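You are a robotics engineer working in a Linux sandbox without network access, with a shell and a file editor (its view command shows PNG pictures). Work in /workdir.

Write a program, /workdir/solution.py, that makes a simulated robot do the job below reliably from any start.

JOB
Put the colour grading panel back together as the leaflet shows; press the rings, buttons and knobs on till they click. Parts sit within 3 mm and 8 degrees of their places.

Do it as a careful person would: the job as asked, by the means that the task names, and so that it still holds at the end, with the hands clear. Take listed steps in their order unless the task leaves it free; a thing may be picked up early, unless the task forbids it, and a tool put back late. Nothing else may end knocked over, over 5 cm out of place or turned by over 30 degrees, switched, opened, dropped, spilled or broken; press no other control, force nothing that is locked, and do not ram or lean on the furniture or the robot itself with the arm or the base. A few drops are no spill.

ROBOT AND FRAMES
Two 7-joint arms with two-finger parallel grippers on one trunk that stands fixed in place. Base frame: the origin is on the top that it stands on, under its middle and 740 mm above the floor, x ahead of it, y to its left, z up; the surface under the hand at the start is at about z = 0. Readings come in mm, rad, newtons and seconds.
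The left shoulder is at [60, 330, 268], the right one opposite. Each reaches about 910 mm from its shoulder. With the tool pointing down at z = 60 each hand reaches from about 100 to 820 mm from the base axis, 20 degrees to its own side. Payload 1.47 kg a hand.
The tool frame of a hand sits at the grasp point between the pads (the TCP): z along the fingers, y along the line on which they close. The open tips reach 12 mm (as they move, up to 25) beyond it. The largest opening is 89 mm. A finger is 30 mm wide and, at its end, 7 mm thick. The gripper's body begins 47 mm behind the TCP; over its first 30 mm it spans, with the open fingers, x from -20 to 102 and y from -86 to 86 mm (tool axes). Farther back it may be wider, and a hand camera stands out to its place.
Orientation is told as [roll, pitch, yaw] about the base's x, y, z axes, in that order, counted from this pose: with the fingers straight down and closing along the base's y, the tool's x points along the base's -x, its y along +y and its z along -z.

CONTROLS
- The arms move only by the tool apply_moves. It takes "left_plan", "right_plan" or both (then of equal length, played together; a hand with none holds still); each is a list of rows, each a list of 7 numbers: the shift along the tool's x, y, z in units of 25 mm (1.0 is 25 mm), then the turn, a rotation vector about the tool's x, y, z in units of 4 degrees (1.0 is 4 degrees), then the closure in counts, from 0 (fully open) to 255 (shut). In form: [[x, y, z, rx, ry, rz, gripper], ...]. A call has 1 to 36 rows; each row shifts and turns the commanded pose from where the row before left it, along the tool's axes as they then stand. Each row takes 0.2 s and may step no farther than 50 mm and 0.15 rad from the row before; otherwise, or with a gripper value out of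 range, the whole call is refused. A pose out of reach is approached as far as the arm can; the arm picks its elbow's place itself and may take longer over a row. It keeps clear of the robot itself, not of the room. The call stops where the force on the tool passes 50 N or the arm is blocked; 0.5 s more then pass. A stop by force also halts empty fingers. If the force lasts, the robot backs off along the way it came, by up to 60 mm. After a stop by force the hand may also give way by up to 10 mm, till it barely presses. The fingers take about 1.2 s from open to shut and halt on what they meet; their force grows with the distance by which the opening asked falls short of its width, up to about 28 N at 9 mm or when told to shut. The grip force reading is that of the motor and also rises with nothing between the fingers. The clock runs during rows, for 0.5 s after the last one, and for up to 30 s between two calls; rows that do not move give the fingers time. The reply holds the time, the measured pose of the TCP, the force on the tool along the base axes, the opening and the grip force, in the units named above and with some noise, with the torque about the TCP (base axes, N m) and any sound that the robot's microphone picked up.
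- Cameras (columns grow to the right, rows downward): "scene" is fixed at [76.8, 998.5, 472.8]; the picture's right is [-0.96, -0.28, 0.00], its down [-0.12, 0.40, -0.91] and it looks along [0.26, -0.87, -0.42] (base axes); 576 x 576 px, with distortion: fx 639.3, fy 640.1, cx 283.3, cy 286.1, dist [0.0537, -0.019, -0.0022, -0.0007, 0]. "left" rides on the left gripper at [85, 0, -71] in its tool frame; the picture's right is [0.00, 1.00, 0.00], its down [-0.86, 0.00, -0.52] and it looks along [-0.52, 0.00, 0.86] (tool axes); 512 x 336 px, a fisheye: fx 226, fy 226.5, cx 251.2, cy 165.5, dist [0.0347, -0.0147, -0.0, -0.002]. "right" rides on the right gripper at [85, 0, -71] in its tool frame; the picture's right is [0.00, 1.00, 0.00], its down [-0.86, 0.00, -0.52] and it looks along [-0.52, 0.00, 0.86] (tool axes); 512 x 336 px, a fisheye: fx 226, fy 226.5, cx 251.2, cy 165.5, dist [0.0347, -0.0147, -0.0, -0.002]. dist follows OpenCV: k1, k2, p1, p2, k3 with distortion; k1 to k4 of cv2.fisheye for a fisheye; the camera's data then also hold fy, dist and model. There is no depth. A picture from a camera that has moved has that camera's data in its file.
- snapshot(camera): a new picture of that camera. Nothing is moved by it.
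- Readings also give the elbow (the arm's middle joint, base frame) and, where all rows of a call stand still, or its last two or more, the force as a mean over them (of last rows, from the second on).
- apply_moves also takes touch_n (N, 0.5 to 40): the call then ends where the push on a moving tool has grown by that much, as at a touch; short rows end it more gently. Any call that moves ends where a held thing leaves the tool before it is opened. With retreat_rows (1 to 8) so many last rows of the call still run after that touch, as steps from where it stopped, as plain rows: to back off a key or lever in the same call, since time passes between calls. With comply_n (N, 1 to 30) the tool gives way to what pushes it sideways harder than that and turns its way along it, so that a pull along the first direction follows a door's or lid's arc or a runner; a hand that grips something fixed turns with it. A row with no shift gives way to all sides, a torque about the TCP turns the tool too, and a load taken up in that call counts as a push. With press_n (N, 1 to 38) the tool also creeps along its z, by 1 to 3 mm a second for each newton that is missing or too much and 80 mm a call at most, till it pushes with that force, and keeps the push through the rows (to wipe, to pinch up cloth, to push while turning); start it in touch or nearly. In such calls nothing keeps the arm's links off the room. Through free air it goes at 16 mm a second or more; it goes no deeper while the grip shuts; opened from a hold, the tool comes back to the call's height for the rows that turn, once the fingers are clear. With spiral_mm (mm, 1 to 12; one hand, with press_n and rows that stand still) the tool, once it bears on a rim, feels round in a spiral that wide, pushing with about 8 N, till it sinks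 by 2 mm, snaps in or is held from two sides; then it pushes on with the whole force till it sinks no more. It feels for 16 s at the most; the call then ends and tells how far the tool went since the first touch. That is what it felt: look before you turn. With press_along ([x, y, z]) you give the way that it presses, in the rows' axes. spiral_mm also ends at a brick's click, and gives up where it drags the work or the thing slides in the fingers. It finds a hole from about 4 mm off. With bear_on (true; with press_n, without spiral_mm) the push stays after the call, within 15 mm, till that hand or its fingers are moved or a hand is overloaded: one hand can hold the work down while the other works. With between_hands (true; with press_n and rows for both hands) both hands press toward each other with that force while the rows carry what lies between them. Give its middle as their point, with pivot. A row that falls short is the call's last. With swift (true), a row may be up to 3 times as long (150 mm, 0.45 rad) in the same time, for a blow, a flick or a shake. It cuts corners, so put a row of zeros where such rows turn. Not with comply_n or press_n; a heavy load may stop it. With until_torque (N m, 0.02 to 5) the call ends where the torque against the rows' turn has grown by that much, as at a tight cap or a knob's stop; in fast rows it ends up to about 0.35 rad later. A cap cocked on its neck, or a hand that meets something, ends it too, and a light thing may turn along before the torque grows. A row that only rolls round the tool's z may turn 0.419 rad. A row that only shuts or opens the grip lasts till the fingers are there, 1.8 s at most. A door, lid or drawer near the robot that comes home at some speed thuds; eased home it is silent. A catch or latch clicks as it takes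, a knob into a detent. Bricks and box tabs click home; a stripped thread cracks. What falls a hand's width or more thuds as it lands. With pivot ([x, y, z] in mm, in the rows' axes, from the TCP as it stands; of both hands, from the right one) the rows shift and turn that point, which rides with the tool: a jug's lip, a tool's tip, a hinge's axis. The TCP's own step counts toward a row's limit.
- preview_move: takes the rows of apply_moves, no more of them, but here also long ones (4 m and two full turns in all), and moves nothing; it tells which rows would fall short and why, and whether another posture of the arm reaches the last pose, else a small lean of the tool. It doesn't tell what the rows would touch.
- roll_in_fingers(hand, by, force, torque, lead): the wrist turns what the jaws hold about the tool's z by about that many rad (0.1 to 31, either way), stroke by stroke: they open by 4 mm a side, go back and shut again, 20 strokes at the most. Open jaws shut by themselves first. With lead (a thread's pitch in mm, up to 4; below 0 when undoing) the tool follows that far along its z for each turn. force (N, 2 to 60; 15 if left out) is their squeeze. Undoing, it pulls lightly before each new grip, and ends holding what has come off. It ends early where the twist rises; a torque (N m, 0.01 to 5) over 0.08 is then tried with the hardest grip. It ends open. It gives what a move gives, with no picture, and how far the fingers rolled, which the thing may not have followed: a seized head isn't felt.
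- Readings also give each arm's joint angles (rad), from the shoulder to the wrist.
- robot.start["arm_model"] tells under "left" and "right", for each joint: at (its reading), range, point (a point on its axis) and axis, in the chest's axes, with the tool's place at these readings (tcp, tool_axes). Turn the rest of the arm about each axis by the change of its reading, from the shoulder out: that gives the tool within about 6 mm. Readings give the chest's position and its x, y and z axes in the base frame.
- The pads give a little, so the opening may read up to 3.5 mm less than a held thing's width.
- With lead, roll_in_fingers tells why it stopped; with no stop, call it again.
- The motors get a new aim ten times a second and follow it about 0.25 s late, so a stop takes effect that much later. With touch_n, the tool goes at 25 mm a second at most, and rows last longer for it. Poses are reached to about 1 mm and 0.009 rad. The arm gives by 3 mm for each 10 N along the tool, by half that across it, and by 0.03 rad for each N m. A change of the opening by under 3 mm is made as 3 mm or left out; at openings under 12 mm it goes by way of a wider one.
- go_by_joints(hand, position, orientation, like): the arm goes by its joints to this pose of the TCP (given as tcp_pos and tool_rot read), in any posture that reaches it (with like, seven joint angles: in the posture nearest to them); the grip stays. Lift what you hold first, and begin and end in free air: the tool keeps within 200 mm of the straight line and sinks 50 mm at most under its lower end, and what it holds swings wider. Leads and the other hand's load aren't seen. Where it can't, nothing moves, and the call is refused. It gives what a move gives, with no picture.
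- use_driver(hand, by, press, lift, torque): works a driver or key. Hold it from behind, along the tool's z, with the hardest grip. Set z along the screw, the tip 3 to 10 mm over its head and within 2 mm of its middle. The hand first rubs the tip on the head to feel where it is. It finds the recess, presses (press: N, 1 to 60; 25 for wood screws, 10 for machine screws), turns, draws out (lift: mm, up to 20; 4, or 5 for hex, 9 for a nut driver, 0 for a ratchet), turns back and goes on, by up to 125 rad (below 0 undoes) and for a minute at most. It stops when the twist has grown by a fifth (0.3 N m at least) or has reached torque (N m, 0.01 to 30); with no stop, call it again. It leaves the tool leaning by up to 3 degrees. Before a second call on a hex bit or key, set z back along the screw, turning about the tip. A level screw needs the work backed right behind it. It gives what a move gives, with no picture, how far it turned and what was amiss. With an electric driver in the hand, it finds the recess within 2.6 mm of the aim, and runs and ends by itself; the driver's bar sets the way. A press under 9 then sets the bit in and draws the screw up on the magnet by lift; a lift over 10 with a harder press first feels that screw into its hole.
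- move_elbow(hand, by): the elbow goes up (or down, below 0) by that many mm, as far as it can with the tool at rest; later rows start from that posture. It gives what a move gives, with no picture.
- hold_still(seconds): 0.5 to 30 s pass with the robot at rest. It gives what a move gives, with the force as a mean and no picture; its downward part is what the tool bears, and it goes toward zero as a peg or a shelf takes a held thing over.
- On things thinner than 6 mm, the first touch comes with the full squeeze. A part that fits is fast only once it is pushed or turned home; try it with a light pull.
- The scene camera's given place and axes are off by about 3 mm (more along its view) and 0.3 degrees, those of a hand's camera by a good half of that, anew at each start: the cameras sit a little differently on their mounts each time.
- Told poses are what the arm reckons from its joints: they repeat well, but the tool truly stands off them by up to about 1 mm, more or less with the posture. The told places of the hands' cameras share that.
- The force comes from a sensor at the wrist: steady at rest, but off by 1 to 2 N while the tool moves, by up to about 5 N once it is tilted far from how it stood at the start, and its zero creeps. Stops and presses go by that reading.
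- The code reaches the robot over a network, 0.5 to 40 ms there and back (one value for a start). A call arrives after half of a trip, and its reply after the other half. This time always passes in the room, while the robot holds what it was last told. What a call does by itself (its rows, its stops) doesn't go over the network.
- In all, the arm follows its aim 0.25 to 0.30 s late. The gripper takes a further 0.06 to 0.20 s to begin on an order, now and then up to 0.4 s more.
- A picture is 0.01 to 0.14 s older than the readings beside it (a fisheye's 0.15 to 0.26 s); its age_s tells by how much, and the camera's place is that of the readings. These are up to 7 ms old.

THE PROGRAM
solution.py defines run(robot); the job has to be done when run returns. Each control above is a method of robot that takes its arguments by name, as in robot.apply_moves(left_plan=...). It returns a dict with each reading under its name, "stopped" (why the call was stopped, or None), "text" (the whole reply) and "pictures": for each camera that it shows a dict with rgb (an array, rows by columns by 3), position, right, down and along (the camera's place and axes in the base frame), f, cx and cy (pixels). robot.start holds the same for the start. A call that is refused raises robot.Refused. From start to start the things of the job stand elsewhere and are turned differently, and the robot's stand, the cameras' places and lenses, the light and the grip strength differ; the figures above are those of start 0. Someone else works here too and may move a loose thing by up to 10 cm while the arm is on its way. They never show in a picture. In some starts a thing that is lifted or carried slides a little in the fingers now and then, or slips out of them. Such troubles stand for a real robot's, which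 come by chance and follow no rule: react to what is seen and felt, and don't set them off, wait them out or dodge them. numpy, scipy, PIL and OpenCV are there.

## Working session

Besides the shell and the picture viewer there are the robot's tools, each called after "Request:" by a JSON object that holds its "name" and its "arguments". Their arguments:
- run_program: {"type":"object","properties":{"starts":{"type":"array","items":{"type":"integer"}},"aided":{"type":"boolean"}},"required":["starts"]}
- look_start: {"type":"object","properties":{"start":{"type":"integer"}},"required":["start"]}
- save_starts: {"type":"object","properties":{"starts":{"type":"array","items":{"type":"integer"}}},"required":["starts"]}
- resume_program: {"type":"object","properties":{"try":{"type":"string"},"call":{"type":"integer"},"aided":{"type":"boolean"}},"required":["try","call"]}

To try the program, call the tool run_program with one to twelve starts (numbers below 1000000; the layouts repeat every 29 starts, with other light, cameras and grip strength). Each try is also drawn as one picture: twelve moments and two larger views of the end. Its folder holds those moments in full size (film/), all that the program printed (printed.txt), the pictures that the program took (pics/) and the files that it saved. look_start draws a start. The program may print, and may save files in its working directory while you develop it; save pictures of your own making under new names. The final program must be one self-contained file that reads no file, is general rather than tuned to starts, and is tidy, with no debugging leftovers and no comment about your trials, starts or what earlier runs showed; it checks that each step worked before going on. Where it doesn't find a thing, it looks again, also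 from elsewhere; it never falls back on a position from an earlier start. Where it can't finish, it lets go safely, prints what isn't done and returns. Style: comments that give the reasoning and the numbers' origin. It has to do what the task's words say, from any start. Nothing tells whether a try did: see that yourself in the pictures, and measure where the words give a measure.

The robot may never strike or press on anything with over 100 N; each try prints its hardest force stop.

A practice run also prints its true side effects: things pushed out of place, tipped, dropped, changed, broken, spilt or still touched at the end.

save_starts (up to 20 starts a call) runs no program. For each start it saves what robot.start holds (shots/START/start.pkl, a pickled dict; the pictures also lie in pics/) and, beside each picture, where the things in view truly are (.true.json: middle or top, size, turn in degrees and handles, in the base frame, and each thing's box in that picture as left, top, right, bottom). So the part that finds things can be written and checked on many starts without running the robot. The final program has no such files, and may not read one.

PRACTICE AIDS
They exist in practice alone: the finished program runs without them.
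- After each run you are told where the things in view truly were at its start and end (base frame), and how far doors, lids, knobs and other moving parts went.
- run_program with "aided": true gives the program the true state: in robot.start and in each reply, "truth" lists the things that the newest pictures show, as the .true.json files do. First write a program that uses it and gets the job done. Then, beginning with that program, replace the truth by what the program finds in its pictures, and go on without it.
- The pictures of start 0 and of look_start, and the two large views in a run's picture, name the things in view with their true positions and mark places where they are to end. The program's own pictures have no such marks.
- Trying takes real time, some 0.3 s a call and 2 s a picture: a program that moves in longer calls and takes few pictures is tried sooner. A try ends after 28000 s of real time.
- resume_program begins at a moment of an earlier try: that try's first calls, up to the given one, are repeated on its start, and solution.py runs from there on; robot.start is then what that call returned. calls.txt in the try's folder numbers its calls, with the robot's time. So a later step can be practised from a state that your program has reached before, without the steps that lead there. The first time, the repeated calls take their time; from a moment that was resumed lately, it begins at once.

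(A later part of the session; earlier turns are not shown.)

```bash
cd /workdir && cat src/a_head.py src/e_hand.py
```

```text
"""Puts the colour grading panel together: balls, rings, buttons, knobs, in the leaflet's order.

Lengths are in mm, angles in rad, forces in N; places are in the base frame unless said otherwise.
"""
import contextlib
import functools
import heapq
import itertools
from dataclasses import dataclass, field

import cv2
import numpy as np
from numpy.lib.stride_tricks import sliding_window_view
from scipy.optimize import least_squares
from scipy.spatial.transform import Rotation

# ---------------------------------------------------------------- the things of the job
# Sizes were measured on the things themselves, by touch and by triangulation.
MAT_TOP = 10.3
MAT_HALF = np.array([170.0, 420.0])
PANEL_TOP = MAT_TOP + 34.0
PANEL_HALF = np.array([175.0, 100.0])

# Half width, half height of each kind of part.
SIZE = {"ball": (22.0, 22.0), "ring": (29.0, 6.5), "button": (9.5, 6.0), "knob": (10.0, 8.5)}
RING_BORE = 19.3
# The height of a part's middle when it is home. Before the click it rests 1.5 mm higher.
SEATED = {"ball": 42.0, "ring": 50.8, "button": 50.6, "knob": 52.8}
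# Radius and top of what takes it: the collar round a well, a square stem, a shaft.
POSTS = {"ring": (25.5, 50.3), "button": (5.7, 51.0), "knob": (3.0, 55.0)}
# How far the finger tips reach past its middle: far enough to hold it, and still clear of the panel.
GRIP_DEPTH = {"ball": 4.5, "ring": 2.5, "button": 2.5, "knob": 3.0}

# The leaflet's steps 2 to 5, in its order: the kit's parts of each kind, and their seats (u, v) in
# the panel's frame. u runs the way the labels read, v from the wells toward the knobs.
KIT = {"ball": ["teal", "white", "orange"],
       "ring": ["silver"] * 3,
       "button": ["white", "yellow", "red", "green", "white"],
       "knob": ["silver", "silver", "red", "green", "blue", "silver"]}
SEATS = {"ball": [(114.0 * i, -46.0) for i in (-1, 0, 1)],
         "ring": [(114.0 * i, -46.0) for i in (-1, 0, 1)],
         "button": [(56.0 * i, 22.0) for i in range(-2, 3)],
         "knob": [(56.0 * i - 140, 72.0) for i in range(6)]}
HUES = {"red": 0, "orange": 22, "yellow": 49, "green": 138, "teal": 182, "blue": 224}     # degrees

# The printed labels are flat and sharp, so they are the panel's landmarks:
# middle of the ink (u, v), half length, half height.
LABELS = np.array([
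    [-139.9, 53.2, 20.0, 2.6], [-84.3, 53.2, 20.0, 2.6], [-28.4, 53.2, 7.7, 2.6],
    [27.9, 53.2, 13.0, 2.6], [83.4, 53.0, 9.8, 2.6], [139.7, 53.4, 8.3, 2.6],
    [-111.7, 5.2, 10.5, 2.6], [-56.6, 5.2, 11.0, 2.6], [-0.9, 5.2, 10.0, 2.6],
    [55.7, 5.2, 10.5, 2.6], [111.6, 5.3, 10.5, 2.6],
    [-113.9, -84.6, 27.0, 3.7], [-0.4, -84.6, 27.0, 3.7], [114.3, -84.6, 32.0, 3.7]])

BASES = {"left": np.array([60.0, 330.0]), "right": np.array([60.0, -330.0])}
UP = np.array([0.0, 0.0, 1.0])
DOWN = np.diag([-1.0, 1.0, -1.0])      # the tool's axes at roll = pitch = yaw = 0


# ---------------------------------------------------------------- geometry
def norm(v):
    return np.linalg.norm(v, axis=-1)


def unit(v):
    return v / np.maximum(norm(v), 1e-9)[..., None]


def wrap(angle):
    return (angle + np.pi) % (2 * np.pi) - np.pi


def heading(v):
    return np.arctan2(v[1], v[0])


def level(angle):
    """The horizontal unit vector of this heading."""
    return np.array([np.cos(angle), np.sin(angle), 0.0])


def turn(rotvec):
    return cv2.Rodrigues(np.asarray(rotvec, float))[0]


def rotvec(axes):
    return Rotation.from_matrix(axes).as_rotvec()


def swing(a, b):
    """The rotation vector of the shortest turn that takes the unit vector a to b."""
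    axis = np.cross(a, b)
    return unit(axis) * np.arctan2(norm(axis), a @ b)


def at_height(xy, z):
    xy = np.asarray(xy, float)[..., :2]
    return np.concatenate([xy, np.broadcast_to(z, xy.shape[:-1])[..., None]], -1)


def corners(low, high):
    return np.array(list(itertools.product(*zip(low, high))), float)


def beyond(excess):
    """The signed distance to a box, from how far a point exceeds it along each of its axes."""
    return norm(np.maximum(excess, 0)) + np.minimum(excess.max(-1), 0)


@dataclass
class Pose:
    """Where the tool is: its TCP and its axes (columns)."""
    point: np.ndarray
    axes: np.ndarray

    def shifted(self, by):
        return Pose(self.point + by, self.axes)

    def back(self, mm):
        """The same, drawn back along the fingers."""
        return self.shifted(-mm * self.axes[:, 2])

    def place(self, local):
        return self.point + local @ self.axes.T

    def holds(self, part):
        """This part, in the tool's frame."""
        return part.moved((part.middle - self.point) @ self.axes, self.axes.T @ part.axes)

    def carries(self, held):
        """A part given in the tool's frame, in the base frame."""
        return held.moved(self.place(held.middle), self.axes @ held.axes)


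def attitude(yaw, lean=np.zeros(3)):
    """The tool's axes when turned by yaw and then leant by a level rotation vector.
    At yaw 0 the camera is on the tool's side toward -x."""
    return turn(lean) @ turn(UP * yaw) @ DOWN


def yaw_and_lean(axes):
    lean = swing(-UP, axes[:, 2])
    return heading(-(turn(-lean) @ axes)[:, 0]), lean


@dataclass
class Plate:
    """A level rectangle: the mat or the panel."""
    middle: np.ndarray
    yaw: float
    half: np.ndarray
    top: float

    def axes(self):
        return turn(UP * self.yaw)

    def place(self, uv, above=0.0):
        return at_height(self.middle + np.asarray(uv) @ self.axes()[:2, :2].T, self.top + above)

    def local(self, points):
        return (points[..., :2] - self.middle) @ self.axes()[:2, :2]

    def outside(self, points):
        """How far outside the outline these points lie (below 0: inside)."""
        return beyond(np.abs(self.local(points)) - self.half)

    def distance(self, points):
        return beyond(np.stack([self.outside(points), points[..., 2] - self.top], -1))


@dataclass(eq=False)
class Part:
    """A loose part. The third column of its axes points out of its top."""
    kind: str
    colour: str
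    middle: np.ndarray
    axes: np.ndarray
    score: float = 0.0        # how well its edges fit the pictures
    share: float = 0.0        # the same, as a share of what perfect edges would give
    lead: float = 0.0         # by how much it beats the best of the quite different poses
    views: list = field(default_factory=list)
    promise: float = 0.0      # how much it looked like a part in the survey
    examined: bool = False    # it has been seen from close by
    doubtful: bool = False    # it didn't show in a close view of its neighbour

    def tilt(self):
        return np.arccos(np.clip(self.axes[2, 2], -1, 1))

    def moved(self, middle, axes):
        return Part(self.kind, self.colour, middle, axes)

    def distance(self, points):
        """How far these points are from the part (below 0: inside)."""
        wide, high = SIZE[self.kind]
        q = np.abs((points - self.middle) @ self.axes)
        if self.kind == "ball":
            return norm(q) - wide
        across = q[..., :2] if self.kind == "button" else norm(q[..., :2])[..., None]
        return beyond(np.concatenate([across - wide, q[..., 2:] - high], -1))


def reach_along(kind, axes, direction):
    """How far a part with these axes reaches from its middle in this direction."""
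    wide, high = SIZE[kind]
    x, y, z = np.moveaxis(np.abs(direction @ axes), -1, 0)
    if kind == "ball":
        return wide + 0 * z
    return high * z + wide * (x + y if kind == "button" else np.hypot(x, y))


def hull_points(part):
    wide, high = SIZE[part.kind]
    if part.kind == "button":
        points = corners([-wide, -wide, -high], [wide, wide, high])
    else:
        rim = np.array([level(a) for a in np.arange(16) * np.pi / 8]) * wide
        rows = [(np.cos(a), np.sin(a)) for a in np.linspace(-1.3, 1.3, 5)] if part.kind == "ball" else [(1, -1), (1, 1)]
        points = np.vstack([rim * r + UP * high * z for r, z in rows])
    return part.middle + points @ part.axes.T


# ---------------------------------------------------------------- the gripper's shape
def tip_reach(opening):
    """How far the finger tips reach beyond the TCP: they swing on 55 mm links (12 to 25 mm)."""
    return np.sqrt(55.0 ** 2 - (opening / 2 - 9) ** 2) - 29.8


def finger_boxes(opening):
    """Boxes (low, high) in tool axes round the pad, its backing and the links of both fingers."""
    tip, y = tip_reach(opening), opening / 2
    one = [([-15, y, tip - 42], [15, y + 7, tip]),
           ([-9, y + 7, tip - 42], [9, y + 13, tip - 6]),
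           ([-13, y - 2, tip - 56], [13, y + 22, tip - 38]),
           ([-13, min(y, 20), -95], [13, y + 42, tip - 52])]
    return one + [([a[0], -b[1], a[2]], [b[0], -a[1], b[2]]) for a, b in one]


def box_points(low, high, spacing):
    counts = np.ceil(np.subtract(high, low) / spacing).astype(int) + 1
    return np.array(list(itertools.product(*(np.linspace(*side) for side in zip(low, high, counts)))))


CAMERA = np.array([85.0, 0.0, -71.0])
WRIST = 270.0      # from the TCP back to the wrist's joints
# The gripper's body, the boxes of the camera and the cable on it, and the arm up to the wrist.
BODY = np.vstack([box_points([-20, -55, -77], [21, 55, -47], 30), box_points([75, -22, -95], [108, 22, -64], 22),
                  box_points([30, -15, -125], [75, 15, -80], 45), box_points([-62, -25, -117], [-45, 25, -80], 25),
                  [level(a) * (41 if z > -150 else 55) + UP * z
                   for a in np.arange(12) * np.pi / 6 for z in (-77, -120, -170, -220, -WRIST)]])


@functools.lru_cache(maxsize=None)
def gripper_points(opening):
    """Points all over the gripper, in tool axes; close together where the fingers come near things."""
    return np.vstack([BODY] + [box_points(low, high, spacing) for (low, high), spacing
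                               in zip(finger_boxes(opening), [(5, 7, 11), (9, 7, 12), 26, 45] * 2)])


# ---------------------------------------------------------------- moving a hand
OPEN = 89.0


class Trouble(Exception):
    """A step didn't work out; the job looks again and tries anew."""


class NoWay(Trouble):
    """An arm can't get to any of the poses that would do."""

    def __init__(self, hand):
        super().__init__(f"the {hand.name} hand finds no way there")
        self.hand = hand


class Missing(Trouble):
    """A part isn't where it should be; it was last seen at place."""

    def __init__(self, part, place, how):
        super().__init__(f"the {part.colour} {part.kind} {how}")
        self.place = place


class Hand:
    def __init__(self, robot, name):
        self.robot, self.name, self.base = robot, name, BASES[name]
        self.side = np.sign(self.base[1])
        self.camera = Camera()
        self.closure = 0
        self.held = None       # the part between the fingers, in the tool's frame
        self.parked = False
        self.clicked = False   # a click was heard since this was last cleared
        self.read(robot.start)
        # Rows count from the commanded pose, which is never told, so it is tracked here.
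        self.aim = self.pose

    def read(self, reply):
        axes = Rotation.from_euler("xyz", reply[self.name + "_tool_rot"]).as_matrix() @ DOWN
        self.pose = Pose(np.array(reply[self.name + "_tcp_pos"], float), axes)
        self.opening = float(reply[self.name + "_grip_width"])
        self.joints = reply[self.name + "_joint angles"]
        self.clicked |= any(sound in reply.get("text", "").partition("heard:")[2] for sound in ("snap", "click"))

    def radius(self, point):
        return norm(point[..., :2] - self.base)

    def outward(self, pose):
        """The yaw at which the camera is on the side away from the arm's base."""
        return heading(pose.back(WRIST).point[:2] - self.base) + np.pi

    def twist(self, pose):
        """How far the last joint is turned from its middle in this pose, about."""
        return wrap(yaw_and_lean(pose.axes)[0] - self.outward(pose))

    def strain(self, pose):
        """A cost for poses near the arm's limits, None beyond them. The wrist comes no nearer to
        the base's axis than 185 to 250 mm, by its height, and no farther from the shoulder than 725;
        the last joint turns 3.05 rad either way. The robot's preview has the last word."""
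        wrist = pose.back(WRIST).point
        near, far, twist = self.radius(wrist), norm(wrist - at_height(self.base, 268.0)), abs(self.twist(pose))
        near -= np.clip(0.7 * (290 - wrist[2]), 0, 50)
        if near < 180 or far > 705:
            return None
        return (max(230 - near, 0) / 15 + max(205 - near, 0) / 4 + max(far - 660, 0) / 30
                + 2 * max(twist - 1.7, 0) + 10 * max(twist - 2.6, 0))

    def wound_up(self):
        """Rows let the elbow drift sideways and the wrist flip over, till a joint meets its end.
        In the usual posture the arm lies in one upright plane, with joints 3 and 5 near 0."""
        return abs(self.joints[2]) > 1.0 or abs(self.joints[4]) > 1.7

    def unwind(self, pose):
        """Goes by the joints to a pose high over the table, into the usual posture."""
        usual = [-self.side * heading(pose.point[:2] - self.base), -0.5, 0.0, 2.3, 0.0, 1.3, self.side * self.twist(pose)]
        self.robot.go_by_joints(hand=self.name, position=pose.point.tolist(), like=[float(a) for a in usual],
                                orientation=[0.0, 0.0, float(yaw_and_lean(pose.axes)[0])])
        self.play(self.still())

    def turning(self, pose):
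        """How far the last joint has to turn to get to this pose."""
        return abs(self.twist(pose) - self.side * self.joints[6])

    def sweep(self, start, end):
        """Poses from start to end. The last joint turns the way that keeps it off its ends, and
        the wrist goes round the arm's base instead of across it."""
        (yaw0, lean0), (yaw1, lean1) = yaw_and_lean(start.axes), yaw_and_lean(end.axes)
        felt = self.outward(start) + self.side * self.joints[6]
        yaw0 = felt + wrap(yaw0 - felt)
        yaw1 = self.outward(start) + wrap(self.outward(end) - self.outward(start)) + self.twist(end)
        near0, near1 = (self.radius(pose.back(WRIST).point) for pose in (start, end))
        count = int(max(norm(end.point - start.point) / 42, (abs(yaw1 - yaw0) + norm(lean1 - lean0)) / 0.145)) + 1
        poses = []
        for t in np.arange(1, count + 1) / count:
            pose = Pose(start.point + (end.point - start.point) * t,
                        attitude(yaw0 + (yaw1 - yaw0) * t, lean0 + (lean1 - lean0) * t))
            spoke = pose.back(WRIST).point[:2] - self.base
            lack = min(235, near0 + (near1 - near0) * t) - norm(spoke)
            poses.append(pose.shifted(at_height(unit(spoke) * max(lack, 0), 0.0)))
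        return poses

    def rows(self, poses, stride):
        """Rows through these poses, none longer than stride mm (None: one row to each pose)."""
        rows, last = [], self.aim
        for pose in poses:
            shift, spin = pose.point - last.point, rotvec(last.axes.T @ pose.axes)
            count = int(max(norm(shift) / stride, norm(spin) / 0.149)) + 1 if stride else 1
            for i in range(count):
                step = shift @ last.axes @ turn(spin * i / count)
                rows.append([*map(float, np.r_[step / 25, np.degrees(spin) / 4] / count), self.closure])
            last = pose
        return rows

    def still(self, count=1):
        return [[0.0] * 6 + [self.closure]] * count

    def can_follow(self, poses):
        thinned = poses[::-(len(poses) // 36 + 1)][::-1]
        try:
            reply = self.robot.preview_move(**{self.name + "_plan": self.rows(thinned, None)})
        except self.robot.Refused:
            return False
        return "short" not in reply["text"]

    def play(self, rows, **options):
        """One call. Unless told otherwise, the commanded pose is then taken to be the measured one."""
        self.parked = False
        reply = self.robot.apply_moves(**{self.name + "_plan": rows}, **options)
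        self.read(reply)
        if self.held and "left the tool" in str(reply["stopped"]):
            # Empty fingers need 1.2 s to shut.
            self.read(self.robot.apply_moves(**{self.name + "_plan": self.still(6)}))
        self.aim = self.pose
        if self.held and self.opening < 4:
            part, self.held = self.held, None
            raise Missing(part, self.pose.point, "has slipped out of the fingers")
        return reply

    def arrive(self, goal):
        """Readings scatter by 0.3 mm round the commanded pose: the mean of both is the best guess."""
        miss, spin = self.pose.point - goal.point, rotvec(goal.axes.T @ self.pose.axes)
        if norm(miss) < 1.2 and norm(spin) < 0.015:
            self.aim = Pose(goal.point + miss / 2, goal.axes @ turn(spin / 2))
        return norm(miss) < 4 and norm(spin) < 0.05

    def move(self, poses, exact=True):
        """Through free air. The still row at the end lets the arm and the camera catch up."""
        # A part that slips out keeps its speed, and a ball rolls on: 75 mm/s for it, 140 for others.
        stride = 45 if not self.held else 15 if self.held.kind == "ball" else 28
        rows = self.rows(poses, stride) + self.still()
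        for first in range(0, len(rows), 36):
            stopped = self.play(rows[first:first + 36])["stopped"]
            if stopped and not self.held and "left the tool" in stopped:
                # Empty fingers have only come off what they touched.
                return self.move(poses[np.argmin([norm(p.point - self.pose.point) for p in poses]):], exact)
            if stopped:
                raise Trouble(f"the {self.name} hand was stopped: {stopped}")
        if not self.arrive(poses[-1]) and exact:
            raise Trouble(f"the {self.name} hand fell short of its goal")

    def feel(self, goal, newtons=4.5, stride=4.0):
        """Creeps to the goal; True if it touched something on the way. The force reading is off by
        up to 2 N while the tool moves, so a touch counts from twice that."""
        stride = max(stride, norm(goal.point - self.aim.point) / 35)
        if self.play(self.rows([goal], stride), touch_n=newtons)["stopped"]:
            return True
        self.arrive(goal)
        return False

    def work_in(self, newtons):
        """Feels round in a spiral for the way in and pushes the held part down."""
        self.play(self.still(2), press_n=newtons, spiral_mm=4)

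    def press(self, newtons):
        """Pushes down until this force is reached. Arm and fingers give by 0.3 to 0.6 mm a newton
        and a stop comes 0.25 s late, so at 1 mm a row the force overshoots by 4 N at the most.
        The last row takes the load off at once."""
        rows = [[0.0, 0.0, mm / 25, 0.0, 0.0, 0.0, self.closure] for mm in [1] * int(0.6 * newtons + 6) + [-8]]
        self.play(rows, touch_n=newtons, retreat_rows=1)

    def want_opening(self, mm):
        """The fingers go there with the next move. A count closes them by 0.352 mm."""
        if not self.held:
            self.closure = int(np.clip(round((89.3 - mm) / 0.352), 0, 255))

    def set_opening(self, mm):
        aim = self.aim
        self.want_opening(mm)
        self.play(self.still())
        self.arrive(aim)

    def look(self):
        picture = self.robot.snapshot(camera=self.name)["pictures"][self.name]
        return View(picture, self.pose.point, self.pose.axes, self.opening, self.camera)
```

```bash
cd /workdir && cat src/f_plan.py
```

```text
# ---------------------------------------------------------------- planning
HOVER = 45.0      # how far before a grasp the hand stops to look
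# The tool can pitch 62 degrees with its camera on the high side before its cable box meets the
# mat, and 25 the other way before the camera does.
PITCHES = np.radians([-25.0, 62.0])


@dataclass
class Seat:
    kind: str
    colour: str
    uv: tuple
    filled: bool = False

    def part(self, panel):
        """The part as it sits here, clicked home."""
        return Part(self.kind, self.colour, at_height(panel.place(self.uv), SEATED[self.kind]), panel.axes())


class Room(Ground):
    """The ground and all that stands on it."""

    def __init__(self, mat, panel, leaflet, seats):
        super().__init__(mat, panel, leaflet)
        self.seats = seats
        self.loose = []        # parts, and spots that may be parts
        self.stands = []       # where the balls' low brass stands are, or may be

    def seated(self):
        return [seat.part(self.panel) for seat in self.seats if seat.filled]

    def empty_seats(self, kind, colour):
        return [seat for seat in self.seats if (seat.kind, seat.colour) == (kind, colour) and not seat.filled]

    def cover(self, on_panel):
        return super().cover(on_panel) + [hull_points(part) for part in self.seated() if on_panel]

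    def legible(self, pose):
        """How many labels the hand's camera sees from this pose: those between the fingers and the
        picture's top edge that no seated part hides."""
        outline = box_points([-1, -1], [1, 1], (0.4, 2)) * (LABELS[:, None, 2:] + 2.5)
        points = self.panel.place(LABELS[:, None, :2] + outline)
        x, y, _ = np.moveaxis((points - pose.point) @ pose.axes, -1, 0)
        clear = (x > 10) & (x < 105) & (np.abs(y) < 120)
        rays = pose.place(CAMERA) - points
        for part, height in itertools.product(self.seated(), (6, 12, 17)):
            clear &= part.distance(points + rays * height / rays[..., 2:]) > 0.5
        return clear.all(1).sum()

    def posts(self):
        """Upright cylinders (place, radius, top): the arms' feet, the trunk, and the bare seats."""
        posts = [(base, *shape) for base in BASES.values() for shape in ((65, 16), (54, 330))]
        posts += [(np.zeros(2), 54, 600), (np.array([55.0, 0]), 42, 115)]
        posts += [(point[:2], 17, MAT_TOP + 5) for point in self.stands]
        return posts + [(self.panel.place(seat.uv)[:2], *POSTS[seat.kind]) for seat in self.seats if seat.kind in POSTS]

    def clearance(self, points, without=None):
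        """The least distance from these points to anything, less how far its place may be off."""
        gaps = [points[:, 2], self.mat.distance(points) - 0.5, self.panel.distance(points) - 1,
                -self.leaflet.inside(points) - 3]
        low, high = points.min(0) - 60, points.max(0) + 60
        for place, radius, top in self.posts():
            if (low[:2] - radius < place).all() and (place < high[:2] + radius).all() and low[2] < top:
                gaps.append(beyond(np.stack([norm(points[:, :2] - place) - radius, points[:, 2] - top], -1)) - 1)
        gaps += [part.distance(points) - 2 for part in self.loose + self.seated()
                 if part is not without and not part.doubtful and (low < part.middle).all() and (part.middle < high).all()]
        return np.min(gaps)

    def route(self, hand, goal, opening):
        """A way from where the hand is: straight up, across at the lowest height that clears
        everything by 15 mm, and straight down. None if there is no such way."""
        shape = np.vstack([gripper_points(round(w)) for w in (opening, hand.opening)]
                          + ([hull_points(hand.held)] if hand.held else []))
        start = hand.aim
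        across = hand.sweep(start, goal)
        if len(across) == 1 and norm((goal.point - start.point)[:2]) < 5:
            return across
        for floor in range(70, 270, 15):
            ends = [pose.shifted(UP * max(floor - pose.place(shape)[:, 2].min(), 0)) for pose in (start, goal)]
            across = hand.sweep(*ends)
            # Where an end itself is tight, as beside an arm's base, rising doesn't help.
            wanted = min([15] + [self.clearance(pose.shifted(UP * 60).place(shape)) - 4 for pose in ends])
            if all(self.clearance(pose.place(shape)) > wanted for pose in [ends[0]] + across):
                return ([ends[0]] if ends[0].point[2] > start.point[2] else []) + across + (
                    [goal] if ends[1].point[2] > goal.point[2] else [])
        return None


def cheapest(options, surcharge):
    """Yields the options, given as (cost, item), by rising cost. surcharge(item) adds to a cost, or
    rules the item out with None; it is slow, so it is asked only for those that come up."""
    heap = [(cost, i, False) for i, (cost, _) in enumerate(options)]
    heapq.heapify(heap)
    while heap:
        cost, i, final = heapq.heappop(heap)
        if final:
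            yield options[i][1]
        elif (extra := surcharge(options[i][1])) is not None:
            heapq.heappush(heap, (cost + extra, i, True))


def tightness(gap, caution=1):
    """The cost of passing this close to something."""
    return None if gap < 0.5 else 9 * caution * np.exp(-gap / (1.5 * caution))


def viewpoints(hand, room, target, offset, height):
    """Poses from which the camera sees the target from about offset beside straight above it."""
    outward = at_height(unit(target[:2] - hand.base), 0.0)
    yaw_now = yaw_and_lean(hand.aim.axes)[0]
    options = []
    for shift, turned, lean in itertools.product((0, -40, 25, 50, 80, 120, 160), range(12), (0, 0.25)):
        axes = attitude(yaw_now + turned * np.pi / 6, np.cross(UP, outward) * lean)
        pose = Pose(at_height(target + offset + outward * shift - axes @ CAMERA, height + 50 * lean), axes)
        # The camera sees from straight down to 52 degrees toward the fingers, which stand in
        # the way at the sides from 28 degrees on.
        x, y, z = (target - pose.place(CAMERA)) @ axes
        ahead, aside = np.degrees(np.arctan2([-x, abs(y)], z))
        strain = hand.strain(pose)
        if strain is not None and -1 < ahead < 50 and aside < (42 if ahead < 22 else 10):
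            options.append((strain + abs(shift) / 25 + 0.7 * hand.turning(pose) + 2 * lean, pose))
    return cheapest(options, lambda pose: tightness(room.clearance(pose.place(gripper_points(OPEN))) - 6))


@dataclass
class Grasp:
    pose: Pose
    width: float       # of the part, between the pads
    opening: float     # of the fingers on the way in
    direct: bool       # the part then sits in the fingers as it has to for its seat


def pinches(part, hand):
    """The ways to pinch a part: the closing direction, the width, and where the pads bear (points
    from the part's middle, all in the base frame)."""
    wide, high = SIZE[part.kind]
    x, y, z = part.axes.T
    spread = np.array(list(itertools.product(np.linspace(-0.8, 0.8, 5), repeat=2)))
    found = []
    if part.kind == "button":
        faces = [(x, wide, y * wide, z * high), (y, wide, x * wide, z * high), (z, high, x * wide, y * wide)]
    else:
        faces = [(z, high, x * wide * 0.8, y * wide * 0.8)] if part.kind == "knob" else []
        # A round part is borne along a line, a ball at a point; the pad has to reach 2.5 mm past them.
        first = unit(np.cross(z, UP)) if abs(z[2]) < 0.999 else level(yaw_and_lean(hand.aim.axes)[0] + np.pi / 2)
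        for angle in np.arange(12) * np.pi / 12:
            across = turn(z * angle) @ first
            faces.append((across, wide, np.cross(z, across) * 3, z * (3 if part.kind == "ball" else high)))
    for across, half, one, other in faces:
        if abs(across[2]) < 0.55:
            found += [(across * sign, 2 * half, spread @ [one, other]) for sign in (1, -1)]
    return found


def setting_down(held):
    """How to pitch the tool to set a held part down as near upright as may be. Returns the pitch,
    the angle by which the part then has to tip over by itself, and how many more grasps it needs
    before it stands upright."""
    top = held.axes[:, 2]
    if held.kind == "ball":
        return 0.0, 0.0, 0
    if abs(top[1]) > 0.7:
        # Held by its top and bottom, it stays on its side; a button has to come down on a face.
        side = held.axes[:, 0]
        return (wrap(4 * np.arctan2(side[0], -side[2])) / 4 * (held.kind == "button")).clip(*PITCHES), 0.0, 1
    upright = np.arctan2(top[0], -top[2])
    # Upright, a knob or a button falls back from up to 50 degrees; on its side, a button from 32.
    for wanted, most, more in ((upright, 0.62, 0), (wrap(upright - np.pi / 2), 0.42, 1), (wrap(upright + np.pi / 2), 0.42, 1)):
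        pitch = np.clip(wanted, *PITCHES)
        if abs(wanted - pitch) < most:
            return pitch, abs(wanted - pitch), more
    return 0.0, 0.0, 3


def pitched(yaw, pitch):
    return attitude(yaw) @ turn([0, pitch, 0])


def lowest(points, axes):
    """How far below the TCP the lowest of these points (tool frame) is."""
    return -(points @ axes[2]).min()


def grasps(hand, room, part, reaches_seat, failed):
    """The ways for this hand to take a part, the best first. failed holds grasps not to repeat."""
    options = []
    standing = part.tilt() < 0.02
    for across, width, bearing in pinches(part, hand):
        down = unit(-UP + across * across[2])
        for pitch in np.radians([0, -10, 10, -20, 20, -27, 30, 40, 50, 60]):
            along = turn(across * pitch) @ down
            axes = np.column_stack([np.cross(across, along), across, along])
            centred = Pose(part.middle - along * tip_reach(width), axes)
            strain = hand.strain(centred)
            if strain is None:
                continue
            held = centred.holds(part)
            down_pitch, tipping, more = setting_down(held)
            down_axes = pitched(0, down_pitch)
            cost = (strain + 0.5 * hand.turning(centred) + 3 * np.arccos(min(-along[2], 1))
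                    + 6 * sum(np.trace(axes.T @ grasp.pose.axes) > 2.9 for grasp in failed))
            on_pad = bearing @ axes
            # depth: how far the tips reach past the part's middle. shift: of that middle, across the pads.
            for depth, shift in itertools.product((-2.0, 0.5, GRIP_DEPTH[part.kind], 5.0, 7.0), (0, -5, 5, -9, 9)):
                share = np.mean((np.abs(on_pad[:, 0] + shift) < 14) & (on_pad[:, 2] < depth - 0.5))
                if share < (0.99 if part.kind == "ball" else 0.4):
                    continue
                direct = (reaches_seat and depth == GRIP_DEPTH[part.kind] and abs(shift) < 6
                          and (part.kind == "ball" or (standing and pitch == 0)))
                price = cost + 3 * (1 - share) + abs(shift) / 9
                if not direct:
                    # The fall that is left when the pads' corners are down at the mat.
                    fall = lowest(np.array([[x - shift, 0, depth] for x in (-15, 15)]), down_axes) + 1.5
                    fall -= reach_along(part.kind, held.axes, down_axes[2])
                    price += 12 * (1 + more) + 5 * tipping + 0.7 * max(fall, 0) + abs(down_pitch)
                pose = centred.shifted(along * depth - axes[:, 0] * shift)
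                options += [(price + extra, Grasp(pose, width, width + gap, direct)) for gap, extra in ((13, 0), (7, 2))]

    def surcharge(grasp):
        # The tips swing forward as they close.
        shape = np.vstack([gripper_points(round(w)) for w in (grasp.opening, grasp.width)])
        return tightness(min(room.clearance(grasp.pose.place(shape), part),
                             room.clearance(grasp.pose.back(HOVER).place(shape), part)), 1 + len(failed))

    return cheapest(options, surcharge)


def free_spots(hand, room, taker, goal):
    """Poses in which the hand sets what it holds down on the mat, with room all round and within easy
    reach of taker, on the way to goal. The best come first."""
    pitch = setting_down(hand.held)[0]
    shape = np.vstack([gripper_points(round(hand.opening + gap)) for gap in (0, 14)])
    size = SIZE[hand.held.kind][0]
    options = []
    for uv in box_points(size + 25 - MAT_HALF, MAT_HALF - size - 25, 22):
        spot = room.mat.place(uv)
        free = min([room.panel.outside(spot)] + [norm((p.middle - spot)[:2]) - SIZE[p.kind][0] for p in room.loose]
                   + [norm((point - spot)[:2]) - 5 for point in room.stands]) - size
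        if free < 22 or not all(240 < h.radius(spot) < 640 for h in (hand, taker)):
            continue
        cost = max(55 - free, 0) / 8 + (norm(spot - hand.pose.point) + norm(spot - goal)) / 300
        for yaw in np.arange(12) * np.pi / 6:
            axes = pitched(yaw, pitch)
            height = max(lowest(hull_points(hand.held), axes), lowest(shape, axes) + 1.5)
            pose = Pose(at_height(spot - axes @ hand.held.middle, MAT_TOP + height), axes)
            strain = hand.strain(pose)
            if strain is not None:
                options.append((cost + strain + 0.7 * hand.turning(pose), pose))
    return cheapest(options, lambda pose: tightness(room.clearance(pose.shifted(UP * 6).place(shape))))


def seatings(hand, room, seat):
    """Poses in which the held part is home on its seat, the best first: those with the camera over
    the panel's labels."""
    goal = seat.part(room.panel)
    middle = hand.held.middle if hand.held else UP * 20
    yaw_now = yaw_and_lean(hand.aim.axes)[0]
    yaws = room.panel.yaw + np.arange(4) * np.pi / 2 if seat.kind == "button" else yaw_now + np.arange(18) * np.pi / 9
    options = []
    for axes in map(attitude, yaws):
        pose = Pose(goal.middle - axes @ middle, axes)
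        strain = hand.strain(pose)
        if strain is not None:
            options.append((strain + 0.5 * hand.turning(pose) + 12 / (1 + room.legible(pose.shifted(UP * 28))), pose))
    return cheapest(options, lambda pose: tightness(-room.leaflet.inside(pose.place(BODY)).max() - 6))
```

```bash
cd /workdir && cat src/g_job.py | head -420
```

```text
# ---------------------------------------------------------------- the job
SHAPES = {"ball": "ball", "ring": "ring", "button": "small", "knob": "small"}
# Where the TCP stands for the survey, 200 mm up with the camera ahead of it: each view takes in
# about 300 by 400 mm well, and they overlap.
SURVEY = {"left": [(235, 480), (455, 480), (455, 240), (235, 240)],
          "right": [(235, -240), (235, -480), (455, -480), (455, -240), (455, 0), (235, 0)]}


class Job:
    def __init__(self, robot):
        self.robot = robot
        self.left, self.right = self.hands = Hand(robot, "left"), Hand(robot, "right")
        self.seats = [Seat(kind, colour, uv) for kind in KIT for colour, uv in zip(KIT[kind], SEATS[kind])]
        self.room = None
        self.blanks = []       # spots that turned out to be no part

    # ------------------------------------------------------------ getting about
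    def other(self, hand):
        return self.left if hand is self.right else self.right

    def park(self, hand):
        """Out to its own side and up, where it is in nobody's way."""
        if hand.parked:
            return
        pose = Pose(np.array([260.0, 520.0 * hand.side, 260.0]), DOWN)
        pose.axes = attitude(hand.outward(pose))
        raised = hand.aim.shifted(UP * max(200 - hand.aim.point[2], 0))
        hand.want_opening(OPEN)
        hand.move([raised] + hand.sweep(raised, pose), exact=False)
        if norm(hand.pose.point - pose.point) > 20 or max(np.abs(hand.joints[2:5:2])) > 0.3:
            hand.unwind(pose)
        hand.parked = True

    def go(self, hand, options, opening=None, stages=lambda pose: [pose]):
        """Moves to the first of the options that the arm can reach, and returns it. stages(option)
        gives the pose to go to now, and those that have to be in reach after it."""
        self.park(self.other(hand))
        if hand.wound_up():
            self.park(hand)
        opening = (lambda option: hand.opening) if opening is None else opening
        barred = []
        for option in options:
            goal, *later = stages(option)
            if any(norm(goal.point - pose.point) < 20 and np.trace(goal.axes.T @ pose.axes) > 2.99 for pose in barred):
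                continue
            route = self.room.route(hand, goal, opening(option))
            if route and hand.can_follow(route + later):
                hand.want_opening(opening(option))
                hand.move(route)
                return option
            barred.append(goal)
            if len(barred) == 50:
                break
        raise NoWay(hand)

    def view_of(self, hand, target, offset=np.zeros(3), height=95.0):
        self.go(hand, viewpoints(hand, self.room, target, offset, height), lambda pose: OPEN)
        return hand.look()

    # ------------------------------------------------------------ the survey
    def sweep_table(self, hand, places, height=200.0):
        self.park(self.other(hand))
        hand.want_opening(OPEN)
        views = []
        for place in places:
            raised = hand.aim.shifted(UP * max(height - hand.aim.point[2], 0))
            hand.move([raised] + hand.sweep(raised, Pose(at_height(place, height), attitude(np.pi))), exact=False)
            views.append(hand.look())
        return views

    def calibrate(self, hand, survey):
        """Fits the hand's camera mount to the panel's labels, seen with the hand turned both ways."""
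        middle, views = self.room.panel.place((0, 0)), []
        for twist in (1.2, -1.2):
            poses = [Pose(at_height(middle - axes[:, 0] * 40, 130.0), axes) for axes in
                     (attitude(hand.outward(Pose(middle, DOWN)) + twist * share) for share in (1, 0.6, 0.2))]
            self.go(hand, poses)
            views.append(hand.look())
        panel, agreed = settle_panel(self.room.panel, views + survey, (4, 2), camera=hand.camera)
        if agreed < 8:
            raise Trouble("the panel's labels don't agree with its place")
        self.room.panel = panel

    def read_plan(self):
        """Takes the colour of each seat from the leaflet's picture "from above"."""
        leaflet = self.room.leaflet
        for hand in (self.right, self.left):
            with contextlib.suppress(Trouble):
                views = [self.view_of(hand, leaflet.place(leaflet.PLAN + (aside, 0)), -level(leaflet.yaw) * 90, 150.0)
                         for aside in (45, -45)]
                if plan := read_leaflet(views, find_leaflet(views, self.room.mat) or leaflet):
                    for seat, colour in zip(self.seats, itertools.chain(*plan.values())):
                        seat.colour = colour
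                    return
        print("The leaflet's colours can't be made out; going by the kit's usual order.")

    def survey(self):
        views = {hand: [] for hand in self.hands}
        for height in (200.0, 260.0):
            for hand in self.hands:
                views[hand] += self.sweep_table(hand, SURVEY[hand.name], height)
                hand.camera.balance(views[hand])
            every = views[self.left] + views[self.right]
            mat, panel = find_mat(every), find_panel(every)
            leaflet = mat and find_leaflet(every, mat)
            if leaflet and panel:
                break
        else:
            raise Trouble("the mat, the panel or the leaflet is not to be found")
        self.room = Room(mat, panel, leaflet, self.seats)
        self.calibrate(self.right, views[self.right])
        self.read_plan()
        self.calibrate(self.left, views[self.left])
        self.room.mat = fit_mat_edges(mat, every, 8)
        self.note_parts(every)
        # A ball may lie on its stand; a stand without its ball shows as a round spot that is no part.
        self.room.stands = [part.middle for part in self.room.loose if part.kind == "ball" and
                            self.room.mat.outside(part.middle) < -20] + find_stands(every, self.room)

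    def note_parts(self, views, on_panel=False):
        """Replaces what is known of the loose parts by what these views show, where they show it well."""
        room = self.room
        spots = round_spots(views, room, False)
        if on_panel:
            spots += round_spots(views, room, True)
        found = find_parts(spots, views, room)
        if on_panel and sum(part.kind == "ring" for part in found) < len(room.empty_seats("ring", "silver")):
            found = find_parts(spots + spots_by_panel(room.panel), views, room)
        found = [part for part in found
                 if part.promise > 0.6 or all(norm((part.middle - blank)[:2]) > 10 for blank in self.blanks)]
        room.loose = found + [old for old in room.loose if not any(overlap(old, part) for part in found) and not any(
            view.steepness(old.middle) > 0.85 for view in best_views(views, old.middle, 1))]

    # ------------------------------------------------------------ finding a part again
    def look_over(self, point):
        hand = min(self.hands, key=lambda hand: hand.radius(point))
        with contextlib.suppress(Trouble):
            self.note_parts([self.view_of(hand, at_height(point, MAT_TOP), height=150.0)], on_panel=True)

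    def accounted_for(self, seat):
        """Whether a clear enough loose part is known for every empty seat like this one."""
        known = sum((part.kind, part.colour) == (seat.kind, seat.colour) and part.promise > 0.47 for part in self.room.loose)
        return known >= len(self.room.empty_seats(seat.kind, seat.colour))

    def hunt(self, seat, place):
        """Looks for a part where it went missing, then all round: it may be 100 mm off, or have rolled."""
        for offset in [np.zeros(3)] + [level(a) * 110 for a in np.arange(4) * np.pi / 2]:
            self.look_over(place + offset)
            if self.accounted_for(seat):
                return

    def searches(self, seat):
        """Ever wider searches of the whole table; yields after each."""
        hands = self.hands if SIZE[seat.kind][0] > 20 else self.hands[::-1]
        for hand in hands:
            self.note_parts(self.sweep_table(hand, SURVEY[hand.name]), on_panel=True)
            yield True
        self.blanks.clear()
        for hand, x, y in itertools.product(hands, (130, 330, 530, -10), (90, 270, 450, 630)):
            self.look_over(np.array([x, y * hand.side, 0.0]))
            yield True

    def candidates(self, seat):
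        """The loose things that may be this seat's part, the likeliest first."""
        def rating(part):
            if (part.kind, part.colour) == (seat.kind, seat.colour):
                return part.promise + 0.3 * part.examined
            pale = part.colour in ("white", "silver")
            alike = (seat.kind, seat.colour) in kinds_for(SHAPES[part.kind], "pale" if pale else part.colour)
            return 0.5 * min(part.promise, 0.7) - 0.3 * part.share if alike and not part.examined else -1

        return sorted((part for part in self.room.loose if rating(part) > 0), key=rating, reverse=True)

    # ------------------------------------------------------------ picking
    def replace(self, old, new):
        self.room.loose = [part for part in self.room.loose if part is not old and not (new and overlap(part, new))]
        if new:
            new.promise, new.examined = max(old.promise, 0.45 + new.share), True
            self.room.loose.append(new)
        return new

    def give_up_on(self, part):
        self.blanks.append(part.middle)
        self.replace(part, None)

    def side_offset(self, hand, part, count):
        """From where to take the next look at a part: at a lying one along its axis, first from the
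        end that the mat's rim leaves free; at others from changing sides."""
        toward = at_height(unit(part.axes[:2, 2]), 0.0) if 0.2 < part.tilt() < 2.9 else level(count * 2.1)
        toward = toward * (-1) ** (count - 1)
        if abs(part.axes[2, 2]) >= 0.6:
            return toward * 70

        def openness(way):
            free = self.room.height(part.middle + 20 * way) < part.middle[2] - 4
            return (free * min(abs(self.room.mat.outside(part.middle + 20 * way)), 9)
                    + min(hand.radius(part.middle + 130 * way), 300) / 50)

        return max((toward, -toward), key=openness) * 130 * (-1) ** (count - 1)

    def examine(self, hand, part):
        """Looks at a part from close by until its kind and pose are clear. None if it isn't there."""
        room, views, fit, offset = self.room, [], None, np.zeros(3)
        for count in range(1, 5):
            guess = fit if fit and fit.share > 0.1 else part
            views.append(self.view_of(hand, guess.middle, offset))
            fit = identify(SHAPES[part.kind], guess.middle, 9 if count > 1 else 12, views, room)
            if fit is None or fit.share < least_share(fit, room) - 0.08 * (count == 1):
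                fit = None
                break
            # One view will do for a part that stands clearly upright on the mat or the table.
            plain = fit.share > 0.2 and fit.tilt() < 0.02 and fit.lead > 5 and room.panel.outside(fit.middle) > 0
            if turn_top_out(fit) and (plain or count > 2 or (count == 2 and fit.share > 0.1)):
                break
            offset = self.side_offset(hand, fit, count)
        if fit is None or any(overlap(fit, seated) for seated in room.seated() if seated.kind == fit.kind):
            self.give_up_on(part)
            if part.promise > 0.55:
                raise Missing(part, part.middle, "is no longer where it was")
            return None
        self.replace(part, fit)
        # What was only seen from afar beside it may be nothing, and must then not bar a grasp.
        for other in room.loose:
            near = best_views(views, other.middle, 2)
            if near and not other.examined and norm(other.middle - fit.middle) < 60:
                again = identify(SHAPES[other.kind], other.middle, 6, near, room)
                other.doubtful = again is None or again.share < least_share(again, room) or overlap(again, fit)
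        return fit

    def reaches(self, hand, seat):
        return 215 < hand.radius(self.room.panel.place(seat.uv)) < 680

    def hand_for(self, part, seat, shunned):
        """The hand that takes a part: if it can, one that also reaches the seat. shunned is the hand
        that last found no way."""
        def cost(hand):
            reach = hand.radius(part.middle)
            awkward = (reach > 640 or self.other(hand).radius(part.middle) < 230
                       or (part.middle[0] < 150 and part.middle[1] * hand.side < 0))
            return (reach + 60 * hand.parked + 1000 * (not self.reaches(hand, seat)) + 2000 * awkward
                    + 4000 * (hand is shunned) + 8000 * (reach > 730))

        return min(self.hands, key=cost)

    def pick(self, hand, part, seat, failed):
        """Takes the examined part and lifts it. Returns the grasp."""
        def choices():
            return grasps(hand, self.room, part, self.reaches(hand, seat), failed)

        for _ in range(3):
            grasp = self.go(hand, choices(), lambda g: g.opening, lambda g: [g.pose.back(HOVER), g.pose])
            # From here the part is seen closest, and a last time before the fingers come down on it.
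            view = hand.look()
            now = fit_part(part.kind, part.colour, part.middle, 6, [view], self.room)
            # In the gripper's shadow a pale part hardly shows; an empty spot gives less than -0.1.
            if now.share < min(part.share - 0.3, -0.08):
                self.replace(part, None)
                raise Missing(part, part.middle, "is no longer where it was")
            # One view tells only what is across its line of sight.
            joint = fit_part(part.kind, part.colour, part.middle, 4, [view] + part.views, self.room)
            if norm(np.cross(now.middle - joint.middle, unit(view.eye - part.middle))) > 2.5 and now.share > 0.15:
                self.replace(part, now)
                raise Trouble(f"the {part.colour} {part.kind} has moved")
            now = joint
            turn_top_out(now)
            same = not differ(part.kind, (part.middle, part.axes), (now.middle, now.axes))
            shift, part = now.middle - part.middle, self.replace(part, now)
            if same:
                break
        else:
            raise Trouble(f"the {part.colour} {part.kind} looks different each time")
        goal = grasp.pose.shifted(shift)
        failed.append(grasp)
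        if norm(shift) > 1:
            hand.move([goal.back(HOVER - 10)])
        if hand.feel(goal) and norm(hand.pose.point - goal.point) > 1.5:
            raise Trouble("the fingers met something on the way down")
        hand.set_opening(0)
        if hand.opening < 4:
            self.give_up_on(part)
            raise Missing(part, part.middle, "wasn't between the fingers")
        if abs(hand.opening - grasp.width) > 3:
            raise Trouble(f"the fingers closed to {hand.opening:.1f} mm, not on the {part.kind}")
        failed.pop()
        # The fingers centre the part and square it up.
        held = hand.aim.holds(part)
        held.middle[1] = 0.0
        if held.kind != "ball":
            square = np.abs(held.axes[1]).argmax() if held.kind == "button" or abs(held.axes[1, 2]) > 0.7 else None
            borne = unit(held.axes[1] * [1, 1, 0]) if square is None else np.eye(3)[square] * np.sign(held.axes[1, square])
            held.axes = turn(swing(held.axes @ borne, np.array([0, 1.0, 0]))) @ held.axes
        hand.held = held
        self.room.loose.remove(part)
        hand.move([hand.aim.back(8).shifted(UP * 12)], exact=False)
        return grasp

    def let_go(self, hand, gap=12):
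        """Opens the fingers a little and lifts them clear. Returns the part as it was held."""
        part, hand.held = hand.pose.carries(hand.held), None
        hand.set_opening(hand.opening + gap)
        hand.move([hand.aim.shifted(UP * 28)], exact=False)
        return part

    def set_down(self, hand, seat):
        """Sets the held part down on a free spot of the mat, upright if it can, to take it anew."""
        taker = hand if self.reaches(hand, seat) else self.other(hand)
        spots = free_spots(hand, self.room, taker, self.room.panel.place(seat.uv))
        pose = self.go(hand, spots, stages=lambda pose: [pose.shifted(UP * 20), pose])
        hand.feel(pose.shifted(-UP * 0.5), 3.5, 1.5)
        part = self.let_go(hand, 14)
        part.middle[2], part.promise = MAT_TOP + SIZE[part.kind][1], 1.5
        self.room.loose.append(part)

    # ------------------------------------------------------------ seating
    def sight_panel(self, hand, view):
        """Corrects the panel's place by the labels in this view, which also takes out the error
        that the arm has in this posture. False if they don't fit."""
        cover = self.room.seated() + ([hand.pose.carries(hand.held)] if hand.held else [])
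        for slacks in ((2.5, 1.5), (10, 2)):
            panel, agreed = settle_panel(self.room.panel, [view], slacks, cover)
            if agreed >= 2:
                self.room.panel = panel
                return True
        return False

    def find_panel_again(self, hand):
        """From straight above its middle, and if it has been moved far, from all round."""
        middle = self.room.panel.place((0, 20))
        if self.sight_panel(hand, self.view_of(hand, middle, height=120.0)):
            return
        places = [(x, np.clip(middle[1] + y, *sorted((-150 * hand.side, 480 * hand.side))))
                  for x, y in ((270, -100), (440, -100), (440, 100), (270, 100))]
        panel = find_panel(self.sweep_table(hand, places, 170.0))
        if not panel:
            raise Trouble("the panel is not to be found")
        self.room.panel = panel

    def insert(self, hand, seat):
        """Carries the held part to its seat and puts it on. False if it has to be taken anew."""
        kind = seat.kind
        # How far above home the part is when it can first touch; for a ball, when the tips are
        # 1.5 mm over the collar.
        first_touch = (POSTS["ring"][1] + 1.5 + GRIP_DEPTH[kind] if kind == "ball"
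                       else POSTS[kind][1] + SIZE[kind][1]) - SEATED[kind]
        for last_try in (False, True):
            pose = self.go(hand, seatings(hand, self.room, seat),
                           stages=lambda pose: [pose.shifted(UP * (first_touch + 18)), pose])
            view = hand.look()
            if self.sight_panel(hand, view) or last_try:
                break
            self.find_panel_again(hand)
        if has_slid(hand.held, view):
            return False
        axes = pose.axes
        if kind == "button":
            yaw = yaw_and_lean(axes)[0]
            axes = attitude(yaw + wrap(4 * (self.room.panel.yaw - yaw)) / 4)
        home = Pose(seat.part(self.room.panel).middle - axes @ hand.held.middle, axes)

        def above():
            return hand.pose.point[2] - home.point[2]

        hand.move([home.shifted(UP * (first_touch + 16))])
        hand.clicked = False
        if hand.feel(home.shifted(UP * (first_touch if kind == "ball" else -3)), 5, 1.5) and above() > first_touch + 5:
            raise Trouble("something is in the way on the seat")
        if not hand.clicked and (kind in ("button", "knob") or (kind == "ring" and above() > 3)):
            # A ring slides in the fingers before it clicks, so it is only worked onto its collar.
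            hand.work_in(12 if kind == "ring" else 20)
            if not hand.clicked and above() > first_touch / 2 + 0.7:
                hand.move([hand.aim.shifted(UP * 25)], exact=False)
                return False
        place = hand.pose.carries(hand.held).middle
        self.let_go(hand)
        seat.filled = self.shows(seat, [hand.look()]) if kind == "ball" else hand.clicked or self.press_home(hand, seat, place)
        if not seat.filled:
            raise Missing(seat, place, "isn't home")
        return True

    def press_home(self, hand, seat, place):
        """Presses on the top of a part that is on its seat but hasn't clicked: on a ring with a
        finger on each side of the ball, else with the fingers shut."""
        opening = 41 if seat.kind == "ring" else 0
        axes = attitude(yaw_and_lean(hand.aim.axes)[0])
        top = Pose(at_height(place, SEATED[seat.kind] + 1.5 + SIZE[seat.kind][1] + tip_reach(opening)), axes)
        hand.move([top.shifted(UP * 16)])
        hand.set_opening(opening)
        hand.clicked = False
        for newtons in (25, 33):
            if not hand.clicked:
                hand.move([top.shifted(UP * 3)])
                hand.press(newtons)
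                hand.move([hand.aim.shifted(UP * 15)], exact=False)
        return hand.clicked

    def shows(self, seat, views):
        """Whether the views show this seat's colour where its part's top should be. White and
        silver have to be clearly brighter than the panel round them."""
        part = seat.part(self.room.panel)
        top = part.middle + UP * SIZE[seat.kind][1] * (0.8 if seat.kind == "ball" else 1)
        radii = {"ball": (4, 9), "ring": (23, 25)}.get(seat.kind, (6, 7))
        for view in best_views(views, top, 2):
            colours = samples_round(top, radii, [view])
            panel = samples_round(self.room.panel.place(np.array(seat.uv) * 0.8), (25, 35), [view])
            if len(colours) < 24 or not len(panel):
                continue
            if seat.colour in HUES:
                if colour_at(top, radii, [view], [seat.colour]) == seat.colour:
                    return True
            elif np.percentile(colours, 35) > 1.35 * np.percentile(panel, 30):
                return True
        return False

    def put_aside(self, hand):
        """The last resort for a held part: straight down onto whatever is below the parked hand."""
        self.park(hand)
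        height = self.room.height(hand.aim.point)
        hand.move([Pose(at_height(hand.aim.point, height + 75), hand.aim.axes)], exact=False)
        hand.feel(Pose(at_height(hand.aim.point, height + 15), hand.aim.axes), 4, 2)
        part = self.let_go(hand, 14)
```

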